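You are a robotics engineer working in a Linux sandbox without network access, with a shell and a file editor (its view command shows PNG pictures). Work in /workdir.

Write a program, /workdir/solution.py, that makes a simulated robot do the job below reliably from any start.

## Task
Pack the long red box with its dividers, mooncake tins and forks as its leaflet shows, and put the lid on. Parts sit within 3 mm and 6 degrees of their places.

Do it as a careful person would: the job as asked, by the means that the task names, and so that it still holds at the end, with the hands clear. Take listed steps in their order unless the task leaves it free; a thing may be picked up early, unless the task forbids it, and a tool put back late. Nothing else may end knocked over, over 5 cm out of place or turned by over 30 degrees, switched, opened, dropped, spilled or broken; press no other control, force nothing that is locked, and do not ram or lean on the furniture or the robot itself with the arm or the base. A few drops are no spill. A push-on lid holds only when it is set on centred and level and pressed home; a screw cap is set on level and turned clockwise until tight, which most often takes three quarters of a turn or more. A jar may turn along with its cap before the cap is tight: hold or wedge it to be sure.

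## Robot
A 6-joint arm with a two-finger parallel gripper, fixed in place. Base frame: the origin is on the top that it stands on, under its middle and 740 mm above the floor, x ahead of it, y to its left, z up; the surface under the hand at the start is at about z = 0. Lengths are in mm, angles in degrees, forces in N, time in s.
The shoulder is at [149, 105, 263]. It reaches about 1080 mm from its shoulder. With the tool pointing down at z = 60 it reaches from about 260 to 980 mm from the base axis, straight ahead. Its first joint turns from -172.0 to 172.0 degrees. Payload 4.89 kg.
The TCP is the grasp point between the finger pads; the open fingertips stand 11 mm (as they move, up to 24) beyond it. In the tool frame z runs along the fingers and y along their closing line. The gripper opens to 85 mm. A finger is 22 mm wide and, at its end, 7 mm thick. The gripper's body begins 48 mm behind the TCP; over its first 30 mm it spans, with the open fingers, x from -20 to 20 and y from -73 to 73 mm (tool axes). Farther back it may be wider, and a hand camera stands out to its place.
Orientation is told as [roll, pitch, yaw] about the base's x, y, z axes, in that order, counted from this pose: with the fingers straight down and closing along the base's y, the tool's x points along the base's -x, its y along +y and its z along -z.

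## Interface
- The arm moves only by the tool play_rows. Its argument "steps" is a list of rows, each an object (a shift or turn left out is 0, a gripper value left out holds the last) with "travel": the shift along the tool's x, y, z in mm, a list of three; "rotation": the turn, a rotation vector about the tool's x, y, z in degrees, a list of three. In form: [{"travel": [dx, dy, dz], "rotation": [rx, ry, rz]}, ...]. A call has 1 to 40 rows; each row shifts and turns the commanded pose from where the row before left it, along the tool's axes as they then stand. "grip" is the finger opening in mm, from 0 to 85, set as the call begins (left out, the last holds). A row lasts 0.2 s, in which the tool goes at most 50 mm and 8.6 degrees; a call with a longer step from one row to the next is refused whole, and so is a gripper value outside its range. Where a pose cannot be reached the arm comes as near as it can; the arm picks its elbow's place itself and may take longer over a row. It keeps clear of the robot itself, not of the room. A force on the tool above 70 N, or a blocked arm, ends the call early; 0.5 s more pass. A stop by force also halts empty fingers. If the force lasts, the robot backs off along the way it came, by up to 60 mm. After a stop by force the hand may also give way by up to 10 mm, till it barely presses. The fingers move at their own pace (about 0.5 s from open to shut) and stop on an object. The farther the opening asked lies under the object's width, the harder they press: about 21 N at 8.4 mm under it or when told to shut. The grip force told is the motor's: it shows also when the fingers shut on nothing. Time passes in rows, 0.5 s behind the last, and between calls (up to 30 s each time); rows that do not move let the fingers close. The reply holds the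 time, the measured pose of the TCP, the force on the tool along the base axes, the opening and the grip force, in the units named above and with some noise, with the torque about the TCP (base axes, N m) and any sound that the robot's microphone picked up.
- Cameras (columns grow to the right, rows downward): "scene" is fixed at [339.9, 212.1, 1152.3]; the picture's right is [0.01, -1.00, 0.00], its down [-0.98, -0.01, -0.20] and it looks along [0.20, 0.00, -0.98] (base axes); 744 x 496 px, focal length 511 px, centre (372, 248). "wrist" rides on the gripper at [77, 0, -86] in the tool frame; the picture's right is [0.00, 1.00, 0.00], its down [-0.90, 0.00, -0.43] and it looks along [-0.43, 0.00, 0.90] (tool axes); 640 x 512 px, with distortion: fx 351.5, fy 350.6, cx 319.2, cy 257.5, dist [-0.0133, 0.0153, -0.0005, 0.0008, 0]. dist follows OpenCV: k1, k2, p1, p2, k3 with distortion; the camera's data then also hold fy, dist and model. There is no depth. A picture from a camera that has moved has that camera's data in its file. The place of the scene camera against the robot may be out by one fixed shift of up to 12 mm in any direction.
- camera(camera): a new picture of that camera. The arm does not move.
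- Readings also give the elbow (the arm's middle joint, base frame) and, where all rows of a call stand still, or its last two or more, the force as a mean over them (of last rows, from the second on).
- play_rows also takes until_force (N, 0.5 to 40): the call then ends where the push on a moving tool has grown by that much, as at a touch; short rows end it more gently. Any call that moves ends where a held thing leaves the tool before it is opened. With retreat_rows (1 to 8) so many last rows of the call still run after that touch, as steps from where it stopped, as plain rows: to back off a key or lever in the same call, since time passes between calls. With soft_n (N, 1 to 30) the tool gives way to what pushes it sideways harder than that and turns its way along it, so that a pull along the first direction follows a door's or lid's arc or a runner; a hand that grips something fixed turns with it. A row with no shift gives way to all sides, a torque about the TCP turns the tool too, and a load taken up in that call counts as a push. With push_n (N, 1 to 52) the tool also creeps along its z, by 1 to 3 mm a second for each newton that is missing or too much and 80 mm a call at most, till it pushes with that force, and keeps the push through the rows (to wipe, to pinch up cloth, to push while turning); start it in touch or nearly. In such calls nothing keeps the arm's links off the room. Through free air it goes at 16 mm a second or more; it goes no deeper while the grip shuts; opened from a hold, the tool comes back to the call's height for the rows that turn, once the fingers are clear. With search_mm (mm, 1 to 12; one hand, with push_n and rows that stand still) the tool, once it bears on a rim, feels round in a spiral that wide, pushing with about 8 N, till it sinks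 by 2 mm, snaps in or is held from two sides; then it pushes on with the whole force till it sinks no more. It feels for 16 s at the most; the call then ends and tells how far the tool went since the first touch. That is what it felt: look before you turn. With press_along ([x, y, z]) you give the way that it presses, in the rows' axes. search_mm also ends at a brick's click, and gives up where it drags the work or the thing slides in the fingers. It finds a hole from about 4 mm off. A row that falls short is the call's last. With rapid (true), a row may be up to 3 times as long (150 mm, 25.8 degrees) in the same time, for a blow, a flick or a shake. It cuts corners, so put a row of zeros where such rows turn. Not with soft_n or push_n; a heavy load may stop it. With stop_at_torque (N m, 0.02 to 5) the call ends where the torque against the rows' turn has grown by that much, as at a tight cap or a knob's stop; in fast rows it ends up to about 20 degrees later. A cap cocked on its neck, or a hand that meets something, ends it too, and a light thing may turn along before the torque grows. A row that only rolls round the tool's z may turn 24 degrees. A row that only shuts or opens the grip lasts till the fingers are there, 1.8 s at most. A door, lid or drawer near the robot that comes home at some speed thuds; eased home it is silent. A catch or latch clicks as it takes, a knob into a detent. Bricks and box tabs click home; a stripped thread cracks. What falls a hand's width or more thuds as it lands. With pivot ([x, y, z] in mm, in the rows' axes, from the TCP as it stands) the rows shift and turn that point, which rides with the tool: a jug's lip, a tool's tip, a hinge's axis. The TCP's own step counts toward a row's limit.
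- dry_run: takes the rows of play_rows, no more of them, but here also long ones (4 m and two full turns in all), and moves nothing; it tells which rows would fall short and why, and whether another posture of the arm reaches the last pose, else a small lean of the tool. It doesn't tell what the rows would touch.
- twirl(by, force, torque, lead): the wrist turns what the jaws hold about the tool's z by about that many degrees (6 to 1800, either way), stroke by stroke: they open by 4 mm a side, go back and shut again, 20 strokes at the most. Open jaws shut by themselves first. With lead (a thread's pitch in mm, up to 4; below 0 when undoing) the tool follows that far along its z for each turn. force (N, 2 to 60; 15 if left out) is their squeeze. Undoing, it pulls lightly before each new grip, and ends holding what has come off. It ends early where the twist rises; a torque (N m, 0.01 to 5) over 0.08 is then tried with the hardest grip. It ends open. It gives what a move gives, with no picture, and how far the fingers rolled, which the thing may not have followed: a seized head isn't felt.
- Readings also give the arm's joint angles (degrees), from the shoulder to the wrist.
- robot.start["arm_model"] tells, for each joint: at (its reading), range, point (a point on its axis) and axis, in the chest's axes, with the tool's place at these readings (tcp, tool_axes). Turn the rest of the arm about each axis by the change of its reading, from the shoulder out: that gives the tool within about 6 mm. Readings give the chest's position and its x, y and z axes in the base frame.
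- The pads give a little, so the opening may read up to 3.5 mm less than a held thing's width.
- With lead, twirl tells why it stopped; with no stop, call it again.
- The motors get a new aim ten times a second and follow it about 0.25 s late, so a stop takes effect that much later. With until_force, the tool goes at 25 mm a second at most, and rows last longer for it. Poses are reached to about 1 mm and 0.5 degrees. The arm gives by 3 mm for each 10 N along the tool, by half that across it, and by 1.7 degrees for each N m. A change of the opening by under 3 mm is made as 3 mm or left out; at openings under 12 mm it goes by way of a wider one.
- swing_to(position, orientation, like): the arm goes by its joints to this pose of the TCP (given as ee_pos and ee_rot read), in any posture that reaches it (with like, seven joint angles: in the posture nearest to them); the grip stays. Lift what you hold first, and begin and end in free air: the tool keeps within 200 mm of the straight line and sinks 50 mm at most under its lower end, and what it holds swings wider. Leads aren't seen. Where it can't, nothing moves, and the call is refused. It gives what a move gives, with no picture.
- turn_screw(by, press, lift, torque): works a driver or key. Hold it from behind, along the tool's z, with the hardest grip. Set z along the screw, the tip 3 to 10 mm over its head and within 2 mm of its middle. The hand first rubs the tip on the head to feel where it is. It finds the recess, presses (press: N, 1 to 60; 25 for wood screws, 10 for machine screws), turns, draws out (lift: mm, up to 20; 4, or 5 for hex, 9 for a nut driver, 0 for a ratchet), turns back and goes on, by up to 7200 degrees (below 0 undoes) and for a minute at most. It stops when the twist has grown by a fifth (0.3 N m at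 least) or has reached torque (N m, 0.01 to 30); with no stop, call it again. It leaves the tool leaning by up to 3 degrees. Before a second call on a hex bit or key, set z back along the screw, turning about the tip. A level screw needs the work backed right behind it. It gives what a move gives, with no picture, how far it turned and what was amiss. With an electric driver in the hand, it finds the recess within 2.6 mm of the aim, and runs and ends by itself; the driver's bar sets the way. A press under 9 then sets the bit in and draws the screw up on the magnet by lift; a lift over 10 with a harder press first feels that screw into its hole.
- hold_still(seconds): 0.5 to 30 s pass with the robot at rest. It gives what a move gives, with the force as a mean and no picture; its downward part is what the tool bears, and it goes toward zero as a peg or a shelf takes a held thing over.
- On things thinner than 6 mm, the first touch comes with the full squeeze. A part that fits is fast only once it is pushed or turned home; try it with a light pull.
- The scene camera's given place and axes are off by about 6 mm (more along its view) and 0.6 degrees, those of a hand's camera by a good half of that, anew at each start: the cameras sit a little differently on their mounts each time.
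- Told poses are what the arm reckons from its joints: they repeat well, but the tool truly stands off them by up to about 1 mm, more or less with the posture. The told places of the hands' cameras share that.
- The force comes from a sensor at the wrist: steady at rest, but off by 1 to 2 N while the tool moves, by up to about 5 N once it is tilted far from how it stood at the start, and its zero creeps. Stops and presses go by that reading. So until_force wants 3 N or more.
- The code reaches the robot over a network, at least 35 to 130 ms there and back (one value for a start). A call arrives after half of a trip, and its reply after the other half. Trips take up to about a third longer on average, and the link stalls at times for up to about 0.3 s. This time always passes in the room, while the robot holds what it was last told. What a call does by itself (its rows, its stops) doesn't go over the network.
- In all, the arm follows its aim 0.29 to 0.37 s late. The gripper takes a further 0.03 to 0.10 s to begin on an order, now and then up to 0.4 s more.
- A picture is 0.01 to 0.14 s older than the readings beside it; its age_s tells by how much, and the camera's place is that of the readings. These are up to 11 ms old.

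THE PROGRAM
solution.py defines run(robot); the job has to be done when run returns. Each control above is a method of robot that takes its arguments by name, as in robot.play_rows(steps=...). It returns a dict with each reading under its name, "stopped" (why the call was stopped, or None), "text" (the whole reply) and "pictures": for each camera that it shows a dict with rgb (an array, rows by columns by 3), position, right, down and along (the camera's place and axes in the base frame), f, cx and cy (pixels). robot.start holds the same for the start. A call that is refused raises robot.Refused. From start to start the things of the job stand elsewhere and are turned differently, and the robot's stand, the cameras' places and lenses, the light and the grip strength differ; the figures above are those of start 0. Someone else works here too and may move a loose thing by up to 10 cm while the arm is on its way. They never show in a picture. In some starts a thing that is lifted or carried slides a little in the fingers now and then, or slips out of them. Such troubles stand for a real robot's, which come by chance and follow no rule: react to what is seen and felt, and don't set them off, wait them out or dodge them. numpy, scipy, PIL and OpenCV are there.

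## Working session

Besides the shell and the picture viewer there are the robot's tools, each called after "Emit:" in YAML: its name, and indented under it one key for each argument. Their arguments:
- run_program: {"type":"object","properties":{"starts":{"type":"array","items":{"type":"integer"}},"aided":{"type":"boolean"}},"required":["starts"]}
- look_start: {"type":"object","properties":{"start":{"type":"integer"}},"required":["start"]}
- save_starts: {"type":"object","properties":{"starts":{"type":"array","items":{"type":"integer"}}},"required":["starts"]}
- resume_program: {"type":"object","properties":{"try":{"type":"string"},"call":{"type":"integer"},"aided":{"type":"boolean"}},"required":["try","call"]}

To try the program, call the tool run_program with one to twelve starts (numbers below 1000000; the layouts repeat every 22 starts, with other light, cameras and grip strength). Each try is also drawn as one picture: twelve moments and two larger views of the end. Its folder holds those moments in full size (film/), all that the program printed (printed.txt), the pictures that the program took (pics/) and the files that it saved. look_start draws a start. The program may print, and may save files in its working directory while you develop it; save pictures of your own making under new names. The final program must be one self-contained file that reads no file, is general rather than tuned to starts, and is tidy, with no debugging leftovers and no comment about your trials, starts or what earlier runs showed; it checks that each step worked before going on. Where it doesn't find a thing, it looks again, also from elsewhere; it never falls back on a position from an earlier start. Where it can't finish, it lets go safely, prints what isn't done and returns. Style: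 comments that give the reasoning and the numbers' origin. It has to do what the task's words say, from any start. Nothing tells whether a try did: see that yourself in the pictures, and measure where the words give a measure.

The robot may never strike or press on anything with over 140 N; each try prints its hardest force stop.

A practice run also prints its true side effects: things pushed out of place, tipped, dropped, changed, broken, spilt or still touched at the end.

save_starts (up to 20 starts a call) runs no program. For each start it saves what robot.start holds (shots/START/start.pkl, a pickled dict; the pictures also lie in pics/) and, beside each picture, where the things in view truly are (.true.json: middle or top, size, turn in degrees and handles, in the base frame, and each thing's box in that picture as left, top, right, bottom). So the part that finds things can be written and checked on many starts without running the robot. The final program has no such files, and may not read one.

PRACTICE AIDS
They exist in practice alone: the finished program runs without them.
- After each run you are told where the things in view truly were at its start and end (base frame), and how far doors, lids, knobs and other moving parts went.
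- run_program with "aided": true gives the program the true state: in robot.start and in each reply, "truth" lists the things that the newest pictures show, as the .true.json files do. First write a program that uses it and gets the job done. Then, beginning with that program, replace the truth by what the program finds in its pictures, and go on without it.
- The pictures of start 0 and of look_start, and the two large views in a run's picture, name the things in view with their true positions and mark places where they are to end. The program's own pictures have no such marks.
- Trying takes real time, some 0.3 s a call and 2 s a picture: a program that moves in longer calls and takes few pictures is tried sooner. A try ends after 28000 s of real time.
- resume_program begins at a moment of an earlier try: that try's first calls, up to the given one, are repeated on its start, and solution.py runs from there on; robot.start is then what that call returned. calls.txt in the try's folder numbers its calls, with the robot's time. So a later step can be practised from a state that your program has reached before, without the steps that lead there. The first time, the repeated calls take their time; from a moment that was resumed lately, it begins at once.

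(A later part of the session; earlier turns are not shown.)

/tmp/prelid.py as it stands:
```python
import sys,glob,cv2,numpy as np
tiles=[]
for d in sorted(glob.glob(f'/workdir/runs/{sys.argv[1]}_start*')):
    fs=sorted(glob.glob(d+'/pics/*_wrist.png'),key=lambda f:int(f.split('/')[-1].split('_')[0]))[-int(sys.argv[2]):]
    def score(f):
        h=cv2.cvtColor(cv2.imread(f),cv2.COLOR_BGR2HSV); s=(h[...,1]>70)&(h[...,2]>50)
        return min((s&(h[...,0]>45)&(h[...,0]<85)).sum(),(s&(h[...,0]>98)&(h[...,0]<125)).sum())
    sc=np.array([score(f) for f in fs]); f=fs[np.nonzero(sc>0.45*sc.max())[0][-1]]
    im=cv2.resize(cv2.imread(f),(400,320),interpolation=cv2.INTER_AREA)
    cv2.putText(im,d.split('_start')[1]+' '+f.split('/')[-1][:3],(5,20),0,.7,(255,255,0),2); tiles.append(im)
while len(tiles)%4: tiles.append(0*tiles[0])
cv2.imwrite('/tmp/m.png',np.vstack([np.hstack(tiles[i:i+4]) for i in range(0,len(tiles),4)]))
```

View /tmp/m.png

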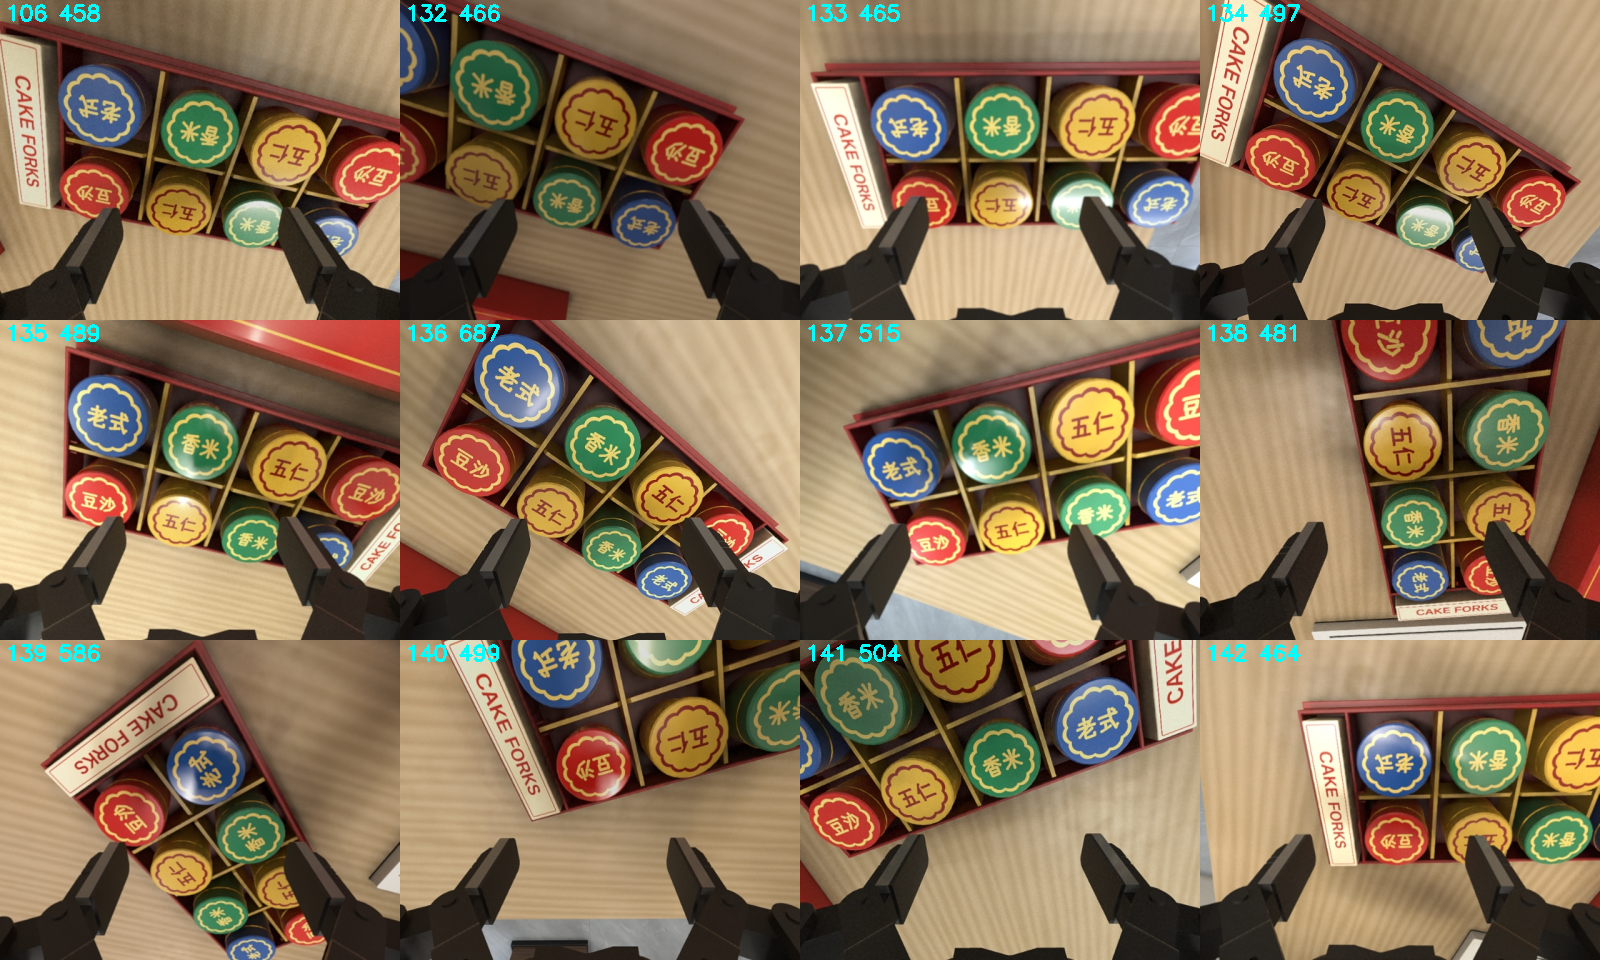

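Emit:
run_program:
  starts: [143,144,145,146,147,148,149,150,151,152,153]
  aided: false

```text
start 143: the program ran to its end; ended at 984 s after 448 calls; force stops 0; side effects: none; picture: runs/055_start143/film.png
truly, at the start (base frame, mm): long red box middle [409.0, -143.0, 17.0], turned 90.0 degrees; long gold divider middle [230.0, -356.0, 18.0], turned -94.0 degrees; short gold divider middle [200.0, -279.0, 18.0], turned -94.0 degrees; short gold divider middle [189.0, -429.0, 18.0], turned -94.0 degrees; short gold divider middle [155.0, -426.0, 18.0], turned -94.0 degrees; fork carton middle [160.0, -276.0, 28.0], turned 176.0 degrees; red mooncake tin middle [849.0, -534.0, 21.0], turned 81.0 degrees; red mooncake tin middle [694.0, -163.0, 21.0], turned 13.0 degrees; gold mooncake tin middle [768.0, -407.0, 21.0], turned 52.0 degrees; gold mooncake tin middle [995.0, -445.0, 21.0], turned -125.0 degrees; green mooncake tin middle [591.0, -177.0, 21.0], turned 83.0 degrees; green mooncake tin middle [734.0, -278.0, 21.0], turned 83.0 degrees; blue mooncake tin middle [809.0, -110.0, 21.0], turned -13.0 degrees; blue mooncake tin middle [815.0, -282.0, 21.0], turned -129.0 degrees; long red lid middle [446.0, -426.0, 32.0], turned -179.0 degrees; gift set leaflet middle [398.0, -647.0, 133.0], turned 176.0 degrees
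truly, at the end (base frame, mm): long red box middle [407.0, -141.0, 17.0], turned 90.0 degrees; long red lid middle [408.0, -142.0, 44.0], turned 90.0 degrees; divider holder middle [187.0, -353.0, 7.0], turned 176.0 degrees; lantern post middle [80.0, -270.0, 53.0], turned 180.0 degrees; lantern post middle [80.0, -340.0, 53.0], turned -180.0 degrees; lantern post middle [10.0, -270.0, 53.0], turned -180.0 degrees; lantern post middle [80.0, -410.0, 53.0], turned -180.0 degrees
Dividers: in place to 1.8 mm and 1.9 degrees.
Tins and carton: in place to 1.5 mm and 1.1 degrees.
Lid: in place to 0.7 mm and 0.9 degrees.
The box is packed and its lid is on.

start 144: the program ran to its end; ended at 920 s after 457 calls; force stops 0; side effects: none; picture: runs/055_start144/film.png
truly, at the start (base frame, mm): long red box middle [413.0, 120.0, 17.0], turned -125.0 degrees; long gold divider middle [319.0, -102.0, 18.0], turned -56.0 degrees; short gold divider middle [248.0, -60.0, 18.0], turned -56.0 degrees; short gold divider middle [333.0, -184.0, 18.0], turned -56.0 degrees; short gold divider middle [304.0, -203.0, 18.0], turned -56.0 degrees; fork carton middle [215.0, -82.0, 28.0], turned -146.0 degrees; red mooncake tin middle [914.0, 217.0, 21.0], turned 103.0 degrees; red mooncake tin middle [744.0, 390.0, 21.0], turned 5.0 degrees; gold mooncake tin middle [661.0, 229.0, 21.0], turned 99.0 degrees; gold mooncake tin middle [1010.0, 100.0, 21.0], turned 36.0 degrees; green mooncake tin middle [603.0, 318.0, 21.0], turned -9.0 degrees; green mooncake tin middle [919.0, 40.0, 21.0], turned 16.0 degrees; blue mooncake tin middle [843.0, 145.0, 21.0], turned 104.0 degrees; blue mooncake tin middle [727.0, 151.0, 21.0], turned 153.0 degrees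; long red lid middle [578.0, -41.0, 32.0], turned -132.0 degrees; divider holder middle [284.0, -126.0, 7.0], turned -146.0 degrees
truly, at the end (base frame, mm): long red lid middle [410.0, 122.0, 44.0], turned -124.0 degrees; divider holder middle [284.0, -126.0, 7.0], turned -146.0 degrees; lantern post middle [226.0, -254.0, 53.0], turned -135.0 degrees; gift set leaflet middle [704.0, -218.0, 133.0], turned -134.0 degrees
Dividers: in place to 0.7 mm and 0.8 degrees.
Trying again: the fingers did not shut on the red tin
Tins and carton: in place to 1.8 mm and 1.5 degrees.
Lid: in place to 0.4 mm and 0.8 degrees.
The box is packed and its lid is on.

start 145: the program ran to its end; ended at 974 s after 432 calls; force stops 0; side effects: none; picture: runs/055_start145/film.png
truly, at the start (base frame, mm): long red box middle [476.0, -220.0, 17.0], turned -175.0 degrees; long gold divider middle [250.0, -327.0, 18.0], turned -84.0 degrees; short gold divider middle [207.0, -256.0, 18.0], turned -84.0 degrees; short gold divider middle [223.0, -406.0, 18.0], turned -84.0 degrees; short gold divider middle [188.0, -409.0, 18.0], turned -84.0 degrees; fork carton middle [167.0, -261.0, 28.0], turned -174.0 degrees; red mooncake tin middle [596.0, -79.0, 21.0], turned 71.0 degrees; red mooncake tin middle [680.0, -227.0, 21.0], turned -12.0 degrees; gold mooncake tin middle [826.0, -340.0, 21.0], turned 64.0 degrees; gold mooncake tin middle [1014.0, -374.0, 21.0], turned -55.0 degrees; green mooncake tin middle [679.0, -495.0, 21.0], turned -16.0 degrees; green mooncake tin middle [838.0, -244.0, 21.0], turned -82.0 degrees; blue mooncake tin middle [713.0, -396.0, 21.0], turned -76.0 degrees; blue mooncake tin middle [966.0, -477.0, 21.0], turned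 116.0 degrees; long red lid middle [478.0, -451.0, 32.0], turned 179.0 degrees; lantern post middle [80.0, -410.0, 53.0], turned -180.0 degrees
truly, at the end (base frame, mm): long red box middle [477.0, -220.0, 17.0], turned -175.0 degrees; long red lid middle [477.0, -219.0, 44.0], turned -175.0 degrees; divider holder middle [208.0, -332.0, 7.0], turned -174.0 degrees; gift set leaflet middle [438.0, -646.0, 133.0], turned 180.0 degrees
Dividers: in place to 1.8 mm and 1.7 degrees.
Tins and carton: in place to 1.7 mm and 2.7 degrees.
Lid: in place to 0.5 mm and 0.8 degrees.
The box is packed and its lid is on.

start 146: the program ran to its end; ended at 912 s after 450 calls; force stops 0; side effects: none; picture: runs/055_start146/film.png
truly, at the start (base frame, mm): long red box middle [450.0, 269.0, 17.0], turned -174.0 degrees; long gold divider middle [373.0, -30.0, 18.0], turned -50.0 degrees; short gold divider middle [298.0, 6.0, 18.0], turned -50.0 degrees; short gold divider middle [394.0, -110.0, 18.0], turned -50.0 degrees; short gold divider middle [367.0, -132.0, 18.0], turned -50.0 degrees; fork carton middle [267.0, -20.0, 28.0], turned -140.0 degrees; red mooncake tin middle [779.0, 242.0, 21.0], turned 105.0 degrees; red mooncake tin middle [992.0, 284.0, 21.0], turned 28.0 degrees; gold mooncake tin middle [567.0, 476.0, 21.0], turned 93.0 degrees; gold mooncake tin middle [873.0, 377.0, 21.0], turned -43.0 degrees; green mooncake tin middle [928.0, 92.0, 21.0], turned 164.0 degrees; green mooncake tin middle [931.0, 223.0, 21.0], turned 72.0 degrees; blue mooncake tin middle [681.0, 412.0, 21.0], turned 78.0 degrees; blue mooncake tin middle [720.0, 318.0, 21.0], turned 84.0 degrees; long red lid middle [614.0, 49.0, 32.0],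 turned -142.0 degrees; divider holder middle [341.0, -56.0, 7.0], turned -140.0 degrees
truly, at the end (base frame, mm): long red lid middle [450.0, 270.0, 44.0], turned -174.0 degrees; divider holder middle [341.0, -56.0, 7.0], turned -140.0 degrees
Dividers: in place to 0.6 mm and 0.5 degrees.
Tins and carton: in place to 2.0 mm and 1.0 degrees.
Lid: in place to 0.8 mm and 0.6 degrees.
The box is packed and its lid is on.

start 147: the program ran to its end; ended at 1081 s after 466 calls; force stops 0; side effects: none; picture: runs/055_start147/film.png
truly, at the start (base frame, mm): long red box middle [478.0, -229.0, 17.0], turned -3.0 degrees; long gold divider middle [240.0, -328.0, 18.0], turned -98.0 degrees; short gold divider middle [216.0, -249.0, 18.0], turned -98.0 degrees; short gold divider middle [194.0, -397.0, 18.0], turned -98.0 degrees; short gold divider middle [160.0, -392.0, 18.0], turned -98.0 degrees; fork carton middle [176.0, -243.0, 28.0], turned 172.0 degrees; red mooncake tin middle [967.0, -408.0, 21.0], turned -56.0 degrees; red mooncake tin middle [632.0, -74.0, 21.0], turned -112.0 degrees; gold mooncake tin middle [725.0, -163.0, 21.0], turned 146.0 degrees; gold mooncake tin middle [1010.0, -312.0, 21.0], turned 145.0 degrees; green mooncake tin middle [679.0, -434.0, 21.0], turned 89.0 degrees; green mooncake tin middle [852.0, -171.0, 21.0], turned 8.0 degrees; blue mooncake tin middle [856.0, -251.0, 21.0], turned -85.0 degrees; blue mooncake tin middle [779.0, -564.0, 21.0], turned 132.0 degrees; long red lid middle [473.0, -411.0, 32.0], turned -177.0 degrees; gift set leaflet middle [487.0, -646.0, 133.0], turned 178.0 degrees
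truly, at the end (base frame, mm): long red box middle [477.0, -230.0, 17.0], turned -3.0 degrees; long red lid middle [478.0, -230.0, 44.0], turned -3.0 degrees; divider holder middle [199.0, -322.0, 7.0], turned 172.0 degrees; lantern post middle [80.0, -270.0, 53.0], turned 180.0 degrees; gift set leaflet middle [487.0, -646.0, 133.0], turned 178.0 degrees; lantern post middle [80.0, -340.0, 53.0], turned 180.0 degrees
Dividers: in place to 1.3 mm and 0.8 degrees.
Tins and carton: in place to 1.5 mm and 1.5 degrees.
Lid: in place to 1.0 mm and 0.7 degrees.
The box is packed and its lid is on.

start 148: the program ran to its end; ended at 940 s after 468 calls; force stops 0; side effects: none; picture: runs/055_start148/film.png
truly, at the start (base frame, mm): long red box middle [179.0, 498.0, 17.0], turned 68.0 degrees; long gold divider middle [329.0, 181.0, 18.0], turned -1.0 degrees; short gold divider middle [253.0, 147.0, 18.0], turned -1.0 degrees; short gold divider middle [403.0, 144.0, 18.0], turned -1.0 degrees; short gold divider middle [403.0, 109.0, 18.0], turned -1.0 degrees; fork carton middle [322.0, 48.0, 19.0], turned 95.0 degrees; red mooncake tin middle [364.0, 753.0, 21.0], turned -120.0 degrees; red mooncake tin middle [109.0, 726.0, 21.0], turned -178.0 degrees; gold mooncake tin middle [255.0, 843.0, 21.0], turned -31.0 degrees; gold mooncake tin middle [702.0, 804.0, 21.0], turned -114.0 degrees; green mooncake tin middle [451.0, 774.0, 21.0], turned 69.0 degrees; green mooncake tin middle [624.0, 779.0, 21.0], turned -84.0 degrees; blue mooncake tin middle [433.0, 623.0, 21.0], turned 130.0 degrees; blue mooncake tin middle [602.0, 631.0, 21.0], turned 154.0 degrees; long red lid middle [418.0, 401.0, 32.0], turned -92.0 degrees
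truly, at the end (base frame, mm): long red box middle [177.0, 500.0, 17.0], turned 68.0 degrees; long red lid middle [178.0, 499.0, 44.0], turned 68.0 degrees; divider holder middle [328.0, 140.0, 7.0], turned -91.0 degrees
Dividers: in place to 0.7 mm and 0.4 degrees.
Tins and carton: in place to 1.9 mm and 1.0 degrees.
Lid: in place to 1.0 mm and 0.7 degrees.
The box is packed and its lid is on.

start 149: the program ran to its end; ended at 832 s after 446 calls; force stops 0; side effects: none; picture: runs/055_start149/film.png
truly, at the start (base frame, mm): long red box middle [475.0, 154.0, 17.0], turned -125.0 degrees; long gold divider middle [377.0, -40.0, 18.0], turned -41.0 degrees; short gold divider middle [298.0, -17.0, 18.0], turned -41.0 degrees; short gold divider middle [411.0, -116.0, 18.0], turned -41.0 degrees; short gold divider middle [388.0, -142.0, 18.0], turned -41.0 degrees; fork carton middle [272.0, -47.0, 28.0], turned -131.0 degrees; red mooncake tin middle [815.0, 526.0, 21.0], turned -155.0 degrees; red mooncake tin middle [759.0, 399.0, 21.0], turned 98.0 degrees; gold mooncake tin middle [705.0, 289.0, 21.0], turned -73.0 degrees; gold mooncake tin middle [864.0, 442.0, 21.0], turned -48.0 degrees; green mooncake tin middle [866.0, 145.0, 21.0], turned -32.0 degrees; green mooncake tin middle [510.0, 399.0, 21.0], turned 74.0 degrees; blue mooncake tin middle [621.0, 535.0, 21.0], turned -12.0 degrees; blue mooncake tin middle [789.0, 198.0, 21.0], turned 119.0 degrees; long red lid middle [625.0, -5.0, 32.0], turned -138.0 degrees; divider holder middle [350.0, -72.0, 7.0], turned -131.0 degrees
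truly, at the end (base frame, mm): long red lid middle [472.0, 157.0, 44.0], turned -125.0 degrees; divider holder middle [350.0, -72.0, 7.0], turned -131.0 degrees; gift set leaflet middle [717.0, -208.0, 133.0], turned -135.0 degrees; lantern post middle [212.0, -170.0, 53.0], turned -135.0 degrees
Dividers: in place to 0.5 mm and 0.7 degrees.
Trying again: the fingers did not shut on the green tin
Tins and carton: in place to 2.0 mm and 1.0 degrees.
Lid: in place to 0.2 mm and 0.8 degrees.
The box is packed and its lid is on.

start 150: the program ran to its end; ended at 1036 s after 483 calls; force stops 0; side effects: none; picture: runs/055_start150/film.png
truly, at the start (base frame, mm): long red box middle [140.0, 404.0, 17.0], turned -14.0 degrees; long gold divider middle [359.0, 145.0, 18.0], turned 10.0 degrees; short gold divider middle [291.0, 98.0, 18.0], turned 10.0 degrees; short gold divider middle [439.0, 124.0, 18.0], turned 10.0 degrees; short gold divider middle [445.0, 90.0, 18.0], turned 10.0 degrees; fork carton middle [189.0, 264.0, 19.0], turned -93.0 degrees; red mooncake tin middle [324.0, 749.0, 21.0], turned 14.0 degrees; red mooncake tin middle [184.0, 622.0, 21.0], turned 27.0 degrees; gold mooncake tin middle [274.0, 840.0, 21.0], turned 144.0 degrees; gold mooncake tin middle [367.0, 598.0, 21.0], turned 159.0 degrees; green mooncake tin middle [493.0, 596.0, 21.0], turned -76.0 degrees; green mooncake tin middle [79.0, 744.0, 21.0], turned 24.0 degrees; blue mooncake tin middle [378.0, 864.0, 21.0], turned 150.0 degrees; blue mooncake tin middle [409.0, 749.0, 21.0], turned 35.0 degrees; long red lid middle [447.0, 375.0, 32.0], turned -90.0 degrees; gift set leaflet middle [658.0, 374.0, 133.0], turned -90.0 degrees
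truly, at the end (base frame, mm): long red box middle [139.0, 401.0, 17.0], turned -14.0 degrees; long red lid middle [140.0, 402.0, 44.0], turned -14.0 degrees; divider holder middle [366.0, 104.0, 7.0], turned -80.0 degrees
Dividers: in place to 0.1 mm and 0.8 degrees.
Tins and carton: in place to 1.5 mm and 1.1 degrees.
Trying again: a move ended early: stopped in row 5: the held thing left the tool; the commanded pose is now the measured one
Lid: in place to 0.9 mm and 0.8 degrees.
The box is packed and its lid is on.

start 151: the program ran to its end; ended at 920 s after 452 calls; force stops 0; side effects: none; picture: runs/055_start151/film.png
truly, at the start (base frame, mm): long red box middle [492.0, -103.0, 17.0], turned 106.0 degrees; long gold divider middle [254.0, -249.0, 18.0], turned -104.0 degrees; short gold divider middle [238.0, -168.0, 18.0], turned -104.0 degrees; short gold divider middle [201.0, -313.0, 18.0], turned -104.0 degrees; short gold divider middle [167.0, -304.0, 18.0], turned -104.0 degrees; fork carton middle [200.0, -158.0, 28.0], turned 166.0 degrees; red mooncake tin middle [697.0, -132.0, 21.0], turned 92.0 degrees; red mooncake tin middle [807.0, -363.0, 21.0], turned 114.0 degrees; gold mooncake tin middle [885.0, -90.0, 21.0], turned -177.0 degrees; gold mooncake tin middle [935.0, -437.0, 21.0], turned -121.0 degrees; green mooncake tin middle [837.0, -502.0, 21.0], turned 175.0 degrees; green mooncake tin middle [720.0, -398.0, 21.0], turned 141.0 degrees; blue mooncake tin middle [905.0, -197.0, 21.0], turned -68.0 degrees; blue mooncake tin middle [902.0, -303.0, 21.0], turned 99.0 degrees; long red lid middle [479.0, -415.0, 32.0], turned 179.0 degrees
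truly, at the end (base frame, mm): long red box middle [489.0, -103.0, 17.0], turned 106.0 degrees; long red lid middle [489.0, -103.0, 44.0], turned 106.0 degrees; divider holder middle [211.0, -238.0, 7.0], turned 166.0 degrees
Dividers: in place to 0.5 mm and 1.8 degrees.
Tins and carton: in place to 1.0 mm and 0.6 degrees.
Lid: in place to 0.6 mm and 0.5 degrees.
The box is packed and its lid is on.

start 152: the program ran to its end; ended at 984 s after 471 calls; force stops 0; side effects: none; picture: runs/055_start152/film.png
truly, at the start (base frame, mm): long red box middle [333.0, -168.0, 17.0], turned -42.0 degrees; long gold divider middle [132.0, -363.0, 18.0], turned -91.0 degrees; short gold divider middle [96.0, -438.0, 18.0], turned -91.0 degrees; short gold divider middle [61.0, -437.0, 18.0], turned -91.0 degrees; fork carton middle [59.0, -287.0, 28.0], turned 179.0 degrees; red mooncake tin middle [872.0, -598.0, 21.0], turned 66.0 degrees; red mooncake tin middle [616.0, -498.0, 21.0], turned -26.0 degrees; gold mooncake tin middle [754.0, -109.0, 21.0], turned -6.0 degrees; gold mooncake tin middle [770.0, -511.0, 21.0], turned -173.0 degrees; green mooncake tin middle [701.0, -428.0, 21.0], turned 27.0 degrees; green mooncake tin middle [848.0, -390.0, 21.0], turned 55.0 degrees; blue mooncake tin middle [602.0, -202.0, 21.0], turned -80.0 degrees; blue mooncake tin middle [900.0, -174.0, 21.0], turned -60.0 degrees; long red lid middle [332.0, -444.0, 32.0], turned -179.0 degrees
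truly, at the end (base frame, mm): long red lid middle [331.0, -170.0, 44.0], turned -42.0 degrees; divider holder middle [90.0, -362.0, 7.0], turned 179.0 degrees; lantern post middle [-20.0, -270.0, 53.0], turned 180.0 degrees; lantern post middle [-20.0, -340.0, 53.0], turned -180.0 degrees
Dividers: in place to 0.9 mm and 0.7 degrees.
Tins and carton: in place to 1.7 mm and 2.7 degrees.
Lid: in place to 1.0 mm and 0.8 degrees.
The box is packed and its lid is on.

start 153: the program ran to its end; ended at 941 s after 489 calls; force stops 0; side effects: none; picture: runs/055_start153/film.png
truly, at the start (base frame, mm): long red box middle [399.0, 188.0, 17.0], turned 121.0 degrees; long gold divider middle [360.0, -99.0, 18.0], turned -51.0 degrees; short gold divider middle [286.0, -62.0, 18.0], turned -51.0 degrees; short gold divider middle [379.0, -179.0, 18.0], turned -51.0 degrees; short gold divider middle [352.0, -201.0, 18.0], turned -51.0 degrees; fork carton middle [387.0, -33.0, 19.0], turned 52.0 degrees; red mooncake tin middle [923.0, 108.0, 21.0], turned 110.0 degrees; red mooncake tin middle [552.0, 490.0, 21.0], turned -93.0 degrees; gold mooncake tin middle [507.0, 315.0, 21.0], turned -38.0 degrees; gold mooncake tin middle [899.0, 197.0, 21.0], turned -39.0 degrees; green mooncake tin middle [827.0, 451.0, 21.0], turned -78.0 degrees; green mooncake tin middle [809.0, 287.0, 21.0], turned -53.0 degrees; blue mooncake tin middle [647.0, 314.0, 21.0], turned -33.0 degrees; blue mooncake tin middle [910.0, 356.0, 21.0], turned 45.0 degrees; long red lid middle [661.0, 27.0, 32.0], turned -128.0 degrees
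truly, at the end (base frame, mm): long red box middle [400.0, 190.0, 17.0], turned 121.0 degrees; long red lid middle [400.0, 191.0, 44.0], turned 121.0 degrees; divider holder middle [327.0, -125.0, 7.0], turned -141.0 degrees; lantern post middle [212.0, -170.0, 53.0], turned -135.0 degrees
Trying again: a move ended early: stopped in row 7: the held thing left the tool; the commanded pose is now the measured one
Dividers: in place to 0.8 mm and 1.5 degrees.
Tins and carton: in place to 1.9 mm and 1.1 degrees.
Lid: in place to 0.5 mm and 0.7 degrees.
The box is packed and its lid is on.
```

```bash
cd /workdir; python /tmp/prelid.py 055 12; cmp solution.py solution_final_v3.py && cmp solution.py runs/055_start153/solution.py && echo same; grep -n -i "open(\|pickle\|truth\|start [0-9]\|trial\|earlier run\|debug\|TODO" solution.py | head; grep -c "left the tool" runs/05[45]_*/printed.txt | grep -v ":0"; cat runs/05[45]_*/printed.txt | grep "Trying" | sed 's/row [0-9]*/row N/' | cut -c1-90 | sort | uniq -c
```

```text
same
runs/054_start136/printed.txt:3
runs/054_start139/printed.txt:2
runs/055_start150/printed.txt:1
runs/055_start153/printed.txt:1
      7 Trying again: a move ended early: stopped in row N: the held thing left the tool; the comm
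      1 Trying again: the fingers did not shut on the blue tin
      1 Trying again: the fingers did not shut on the gold tin
      1 Trying again: the fingers did not shut on the green tin
      1 Trying again: the fingers did not shut on the red tin
      1 Trying again: the green tin caught on something
      1 Trying again: the lid caught on something
```

View /tmp/m.png

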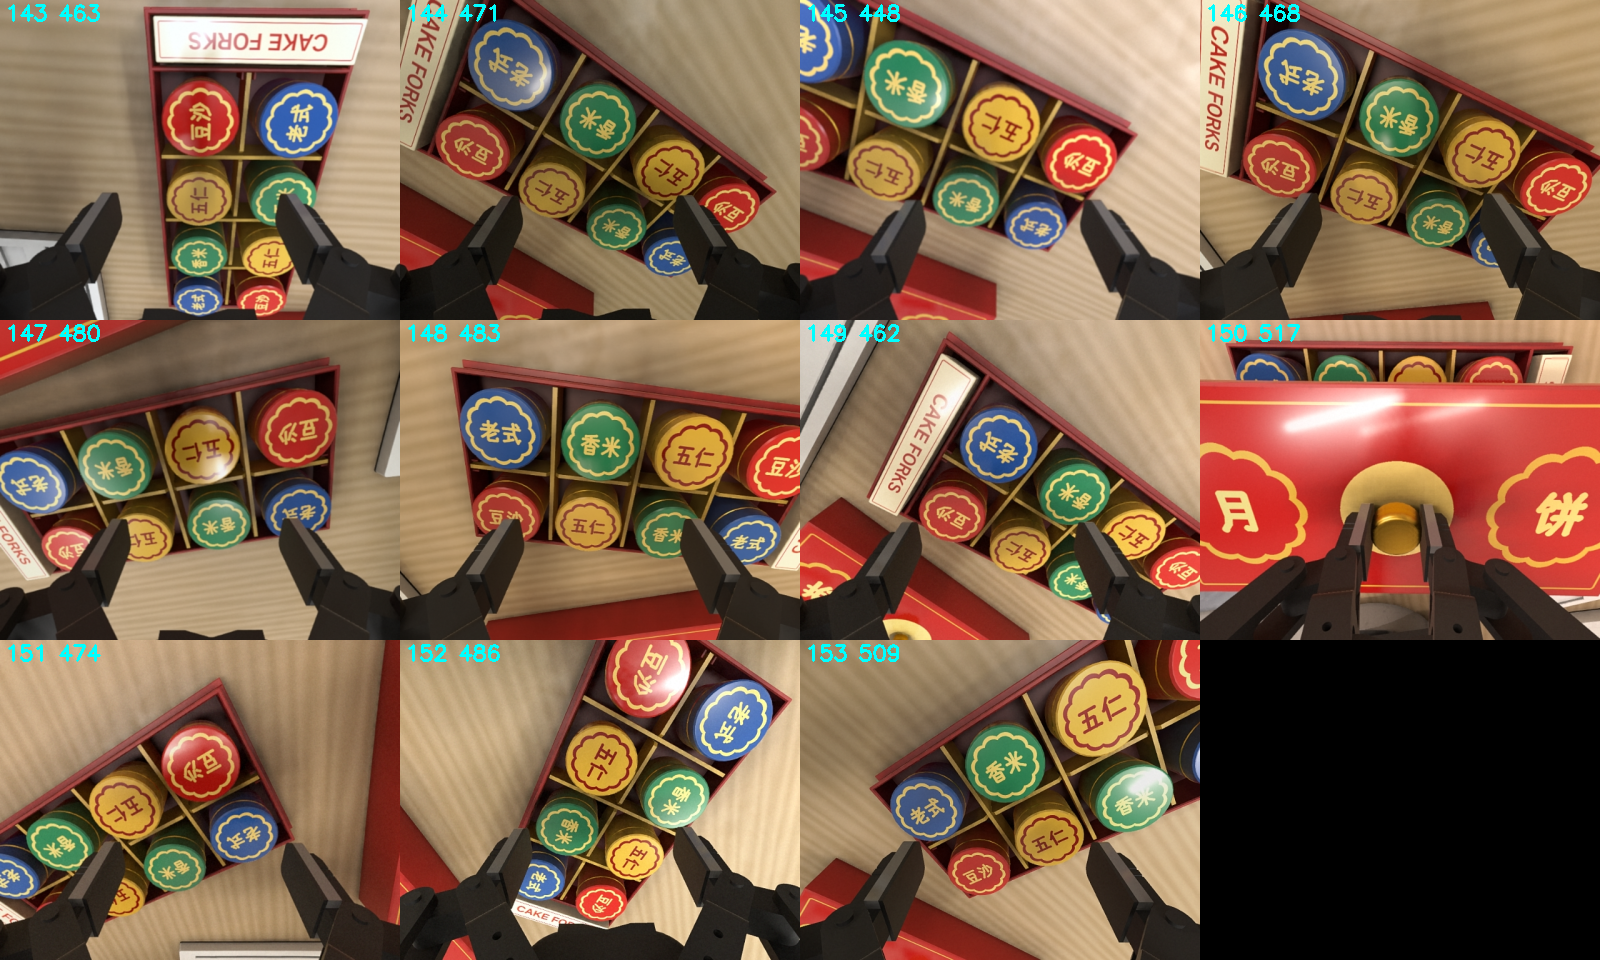

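View /workdir/runs/055_start150/film.png

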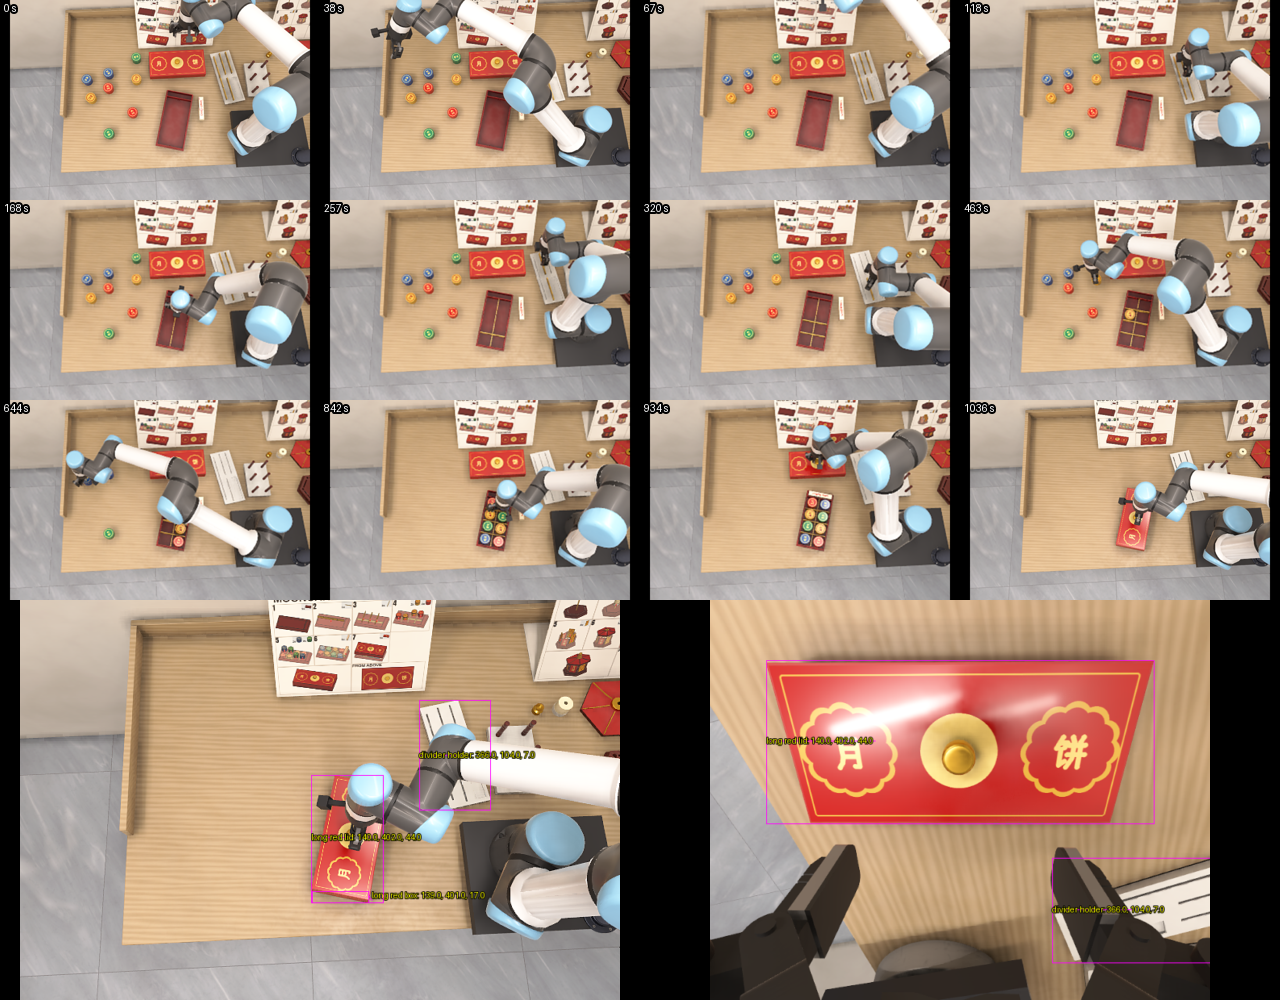

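View /workdir/runs/054_start133/film.png

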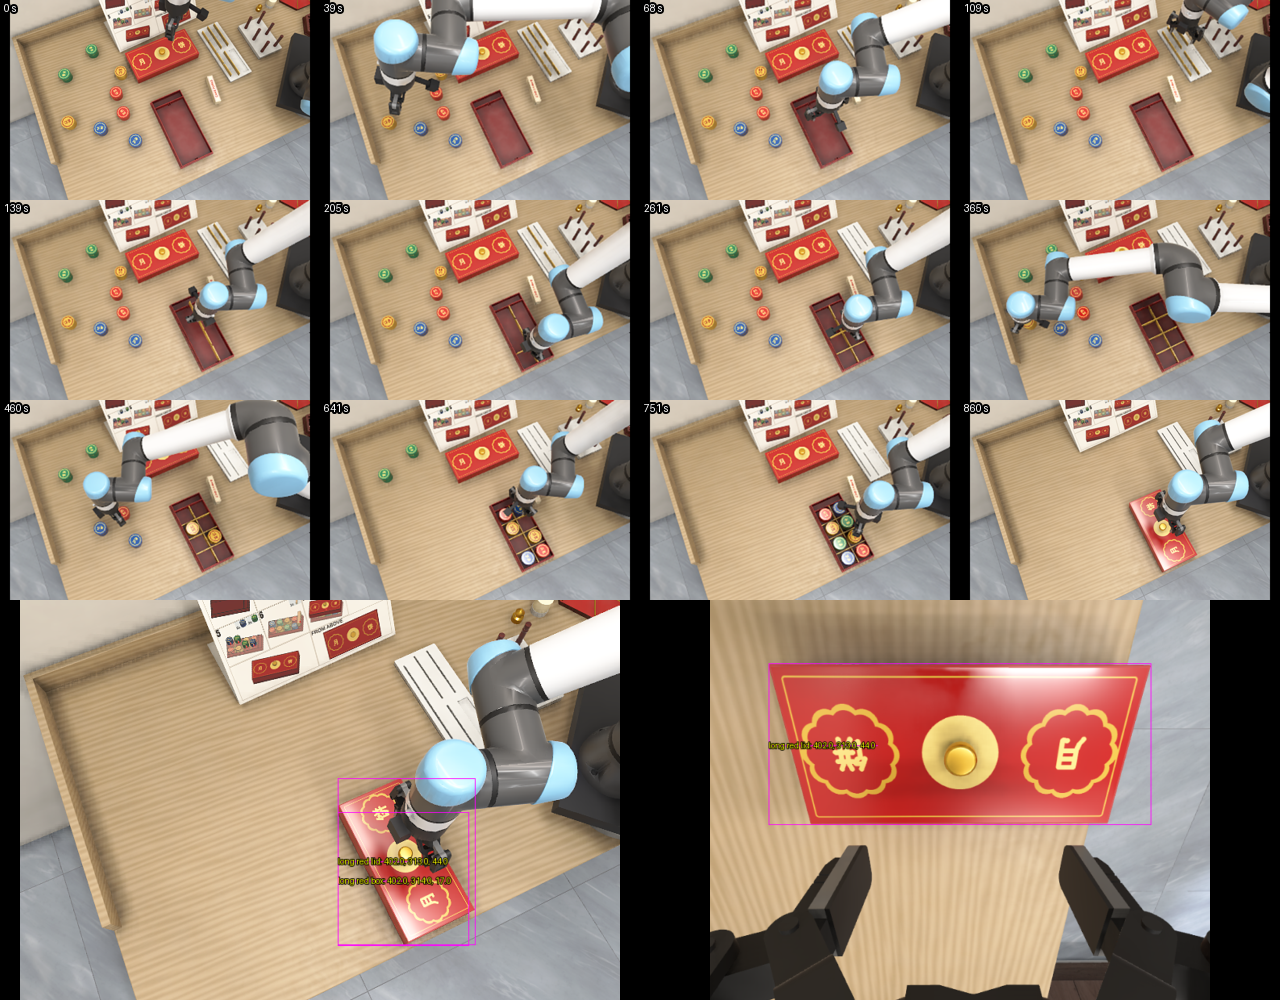

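```bash
cd /workdir; cat runs/054_start133/printed.txt; cat runs/05[45]_*/printed.txt | grep "in place" | awk '{for(i=1;i<=NF;i++){if($i=="mm"&&$(i-1)>m)m=$(i-1); if($i=="degrees."&&$(i-1)>d)d=$(i-1)}}END{print "worst",m,"mm",d,"deg"}'; grep -l "lid is on" runs/05[45]_*/printed.txt | wc -l
```

```text
Dividers: in place to 0.6 mm and 1.3 degrees.
Tins and carton: in place to 2.1 mm and 2.6 degrees.
Lid: in place to 0.7 mm and 0.5 degrees.
The box is packed and its lid is on.
worst 2.2 mm 3.2 deg
23
```

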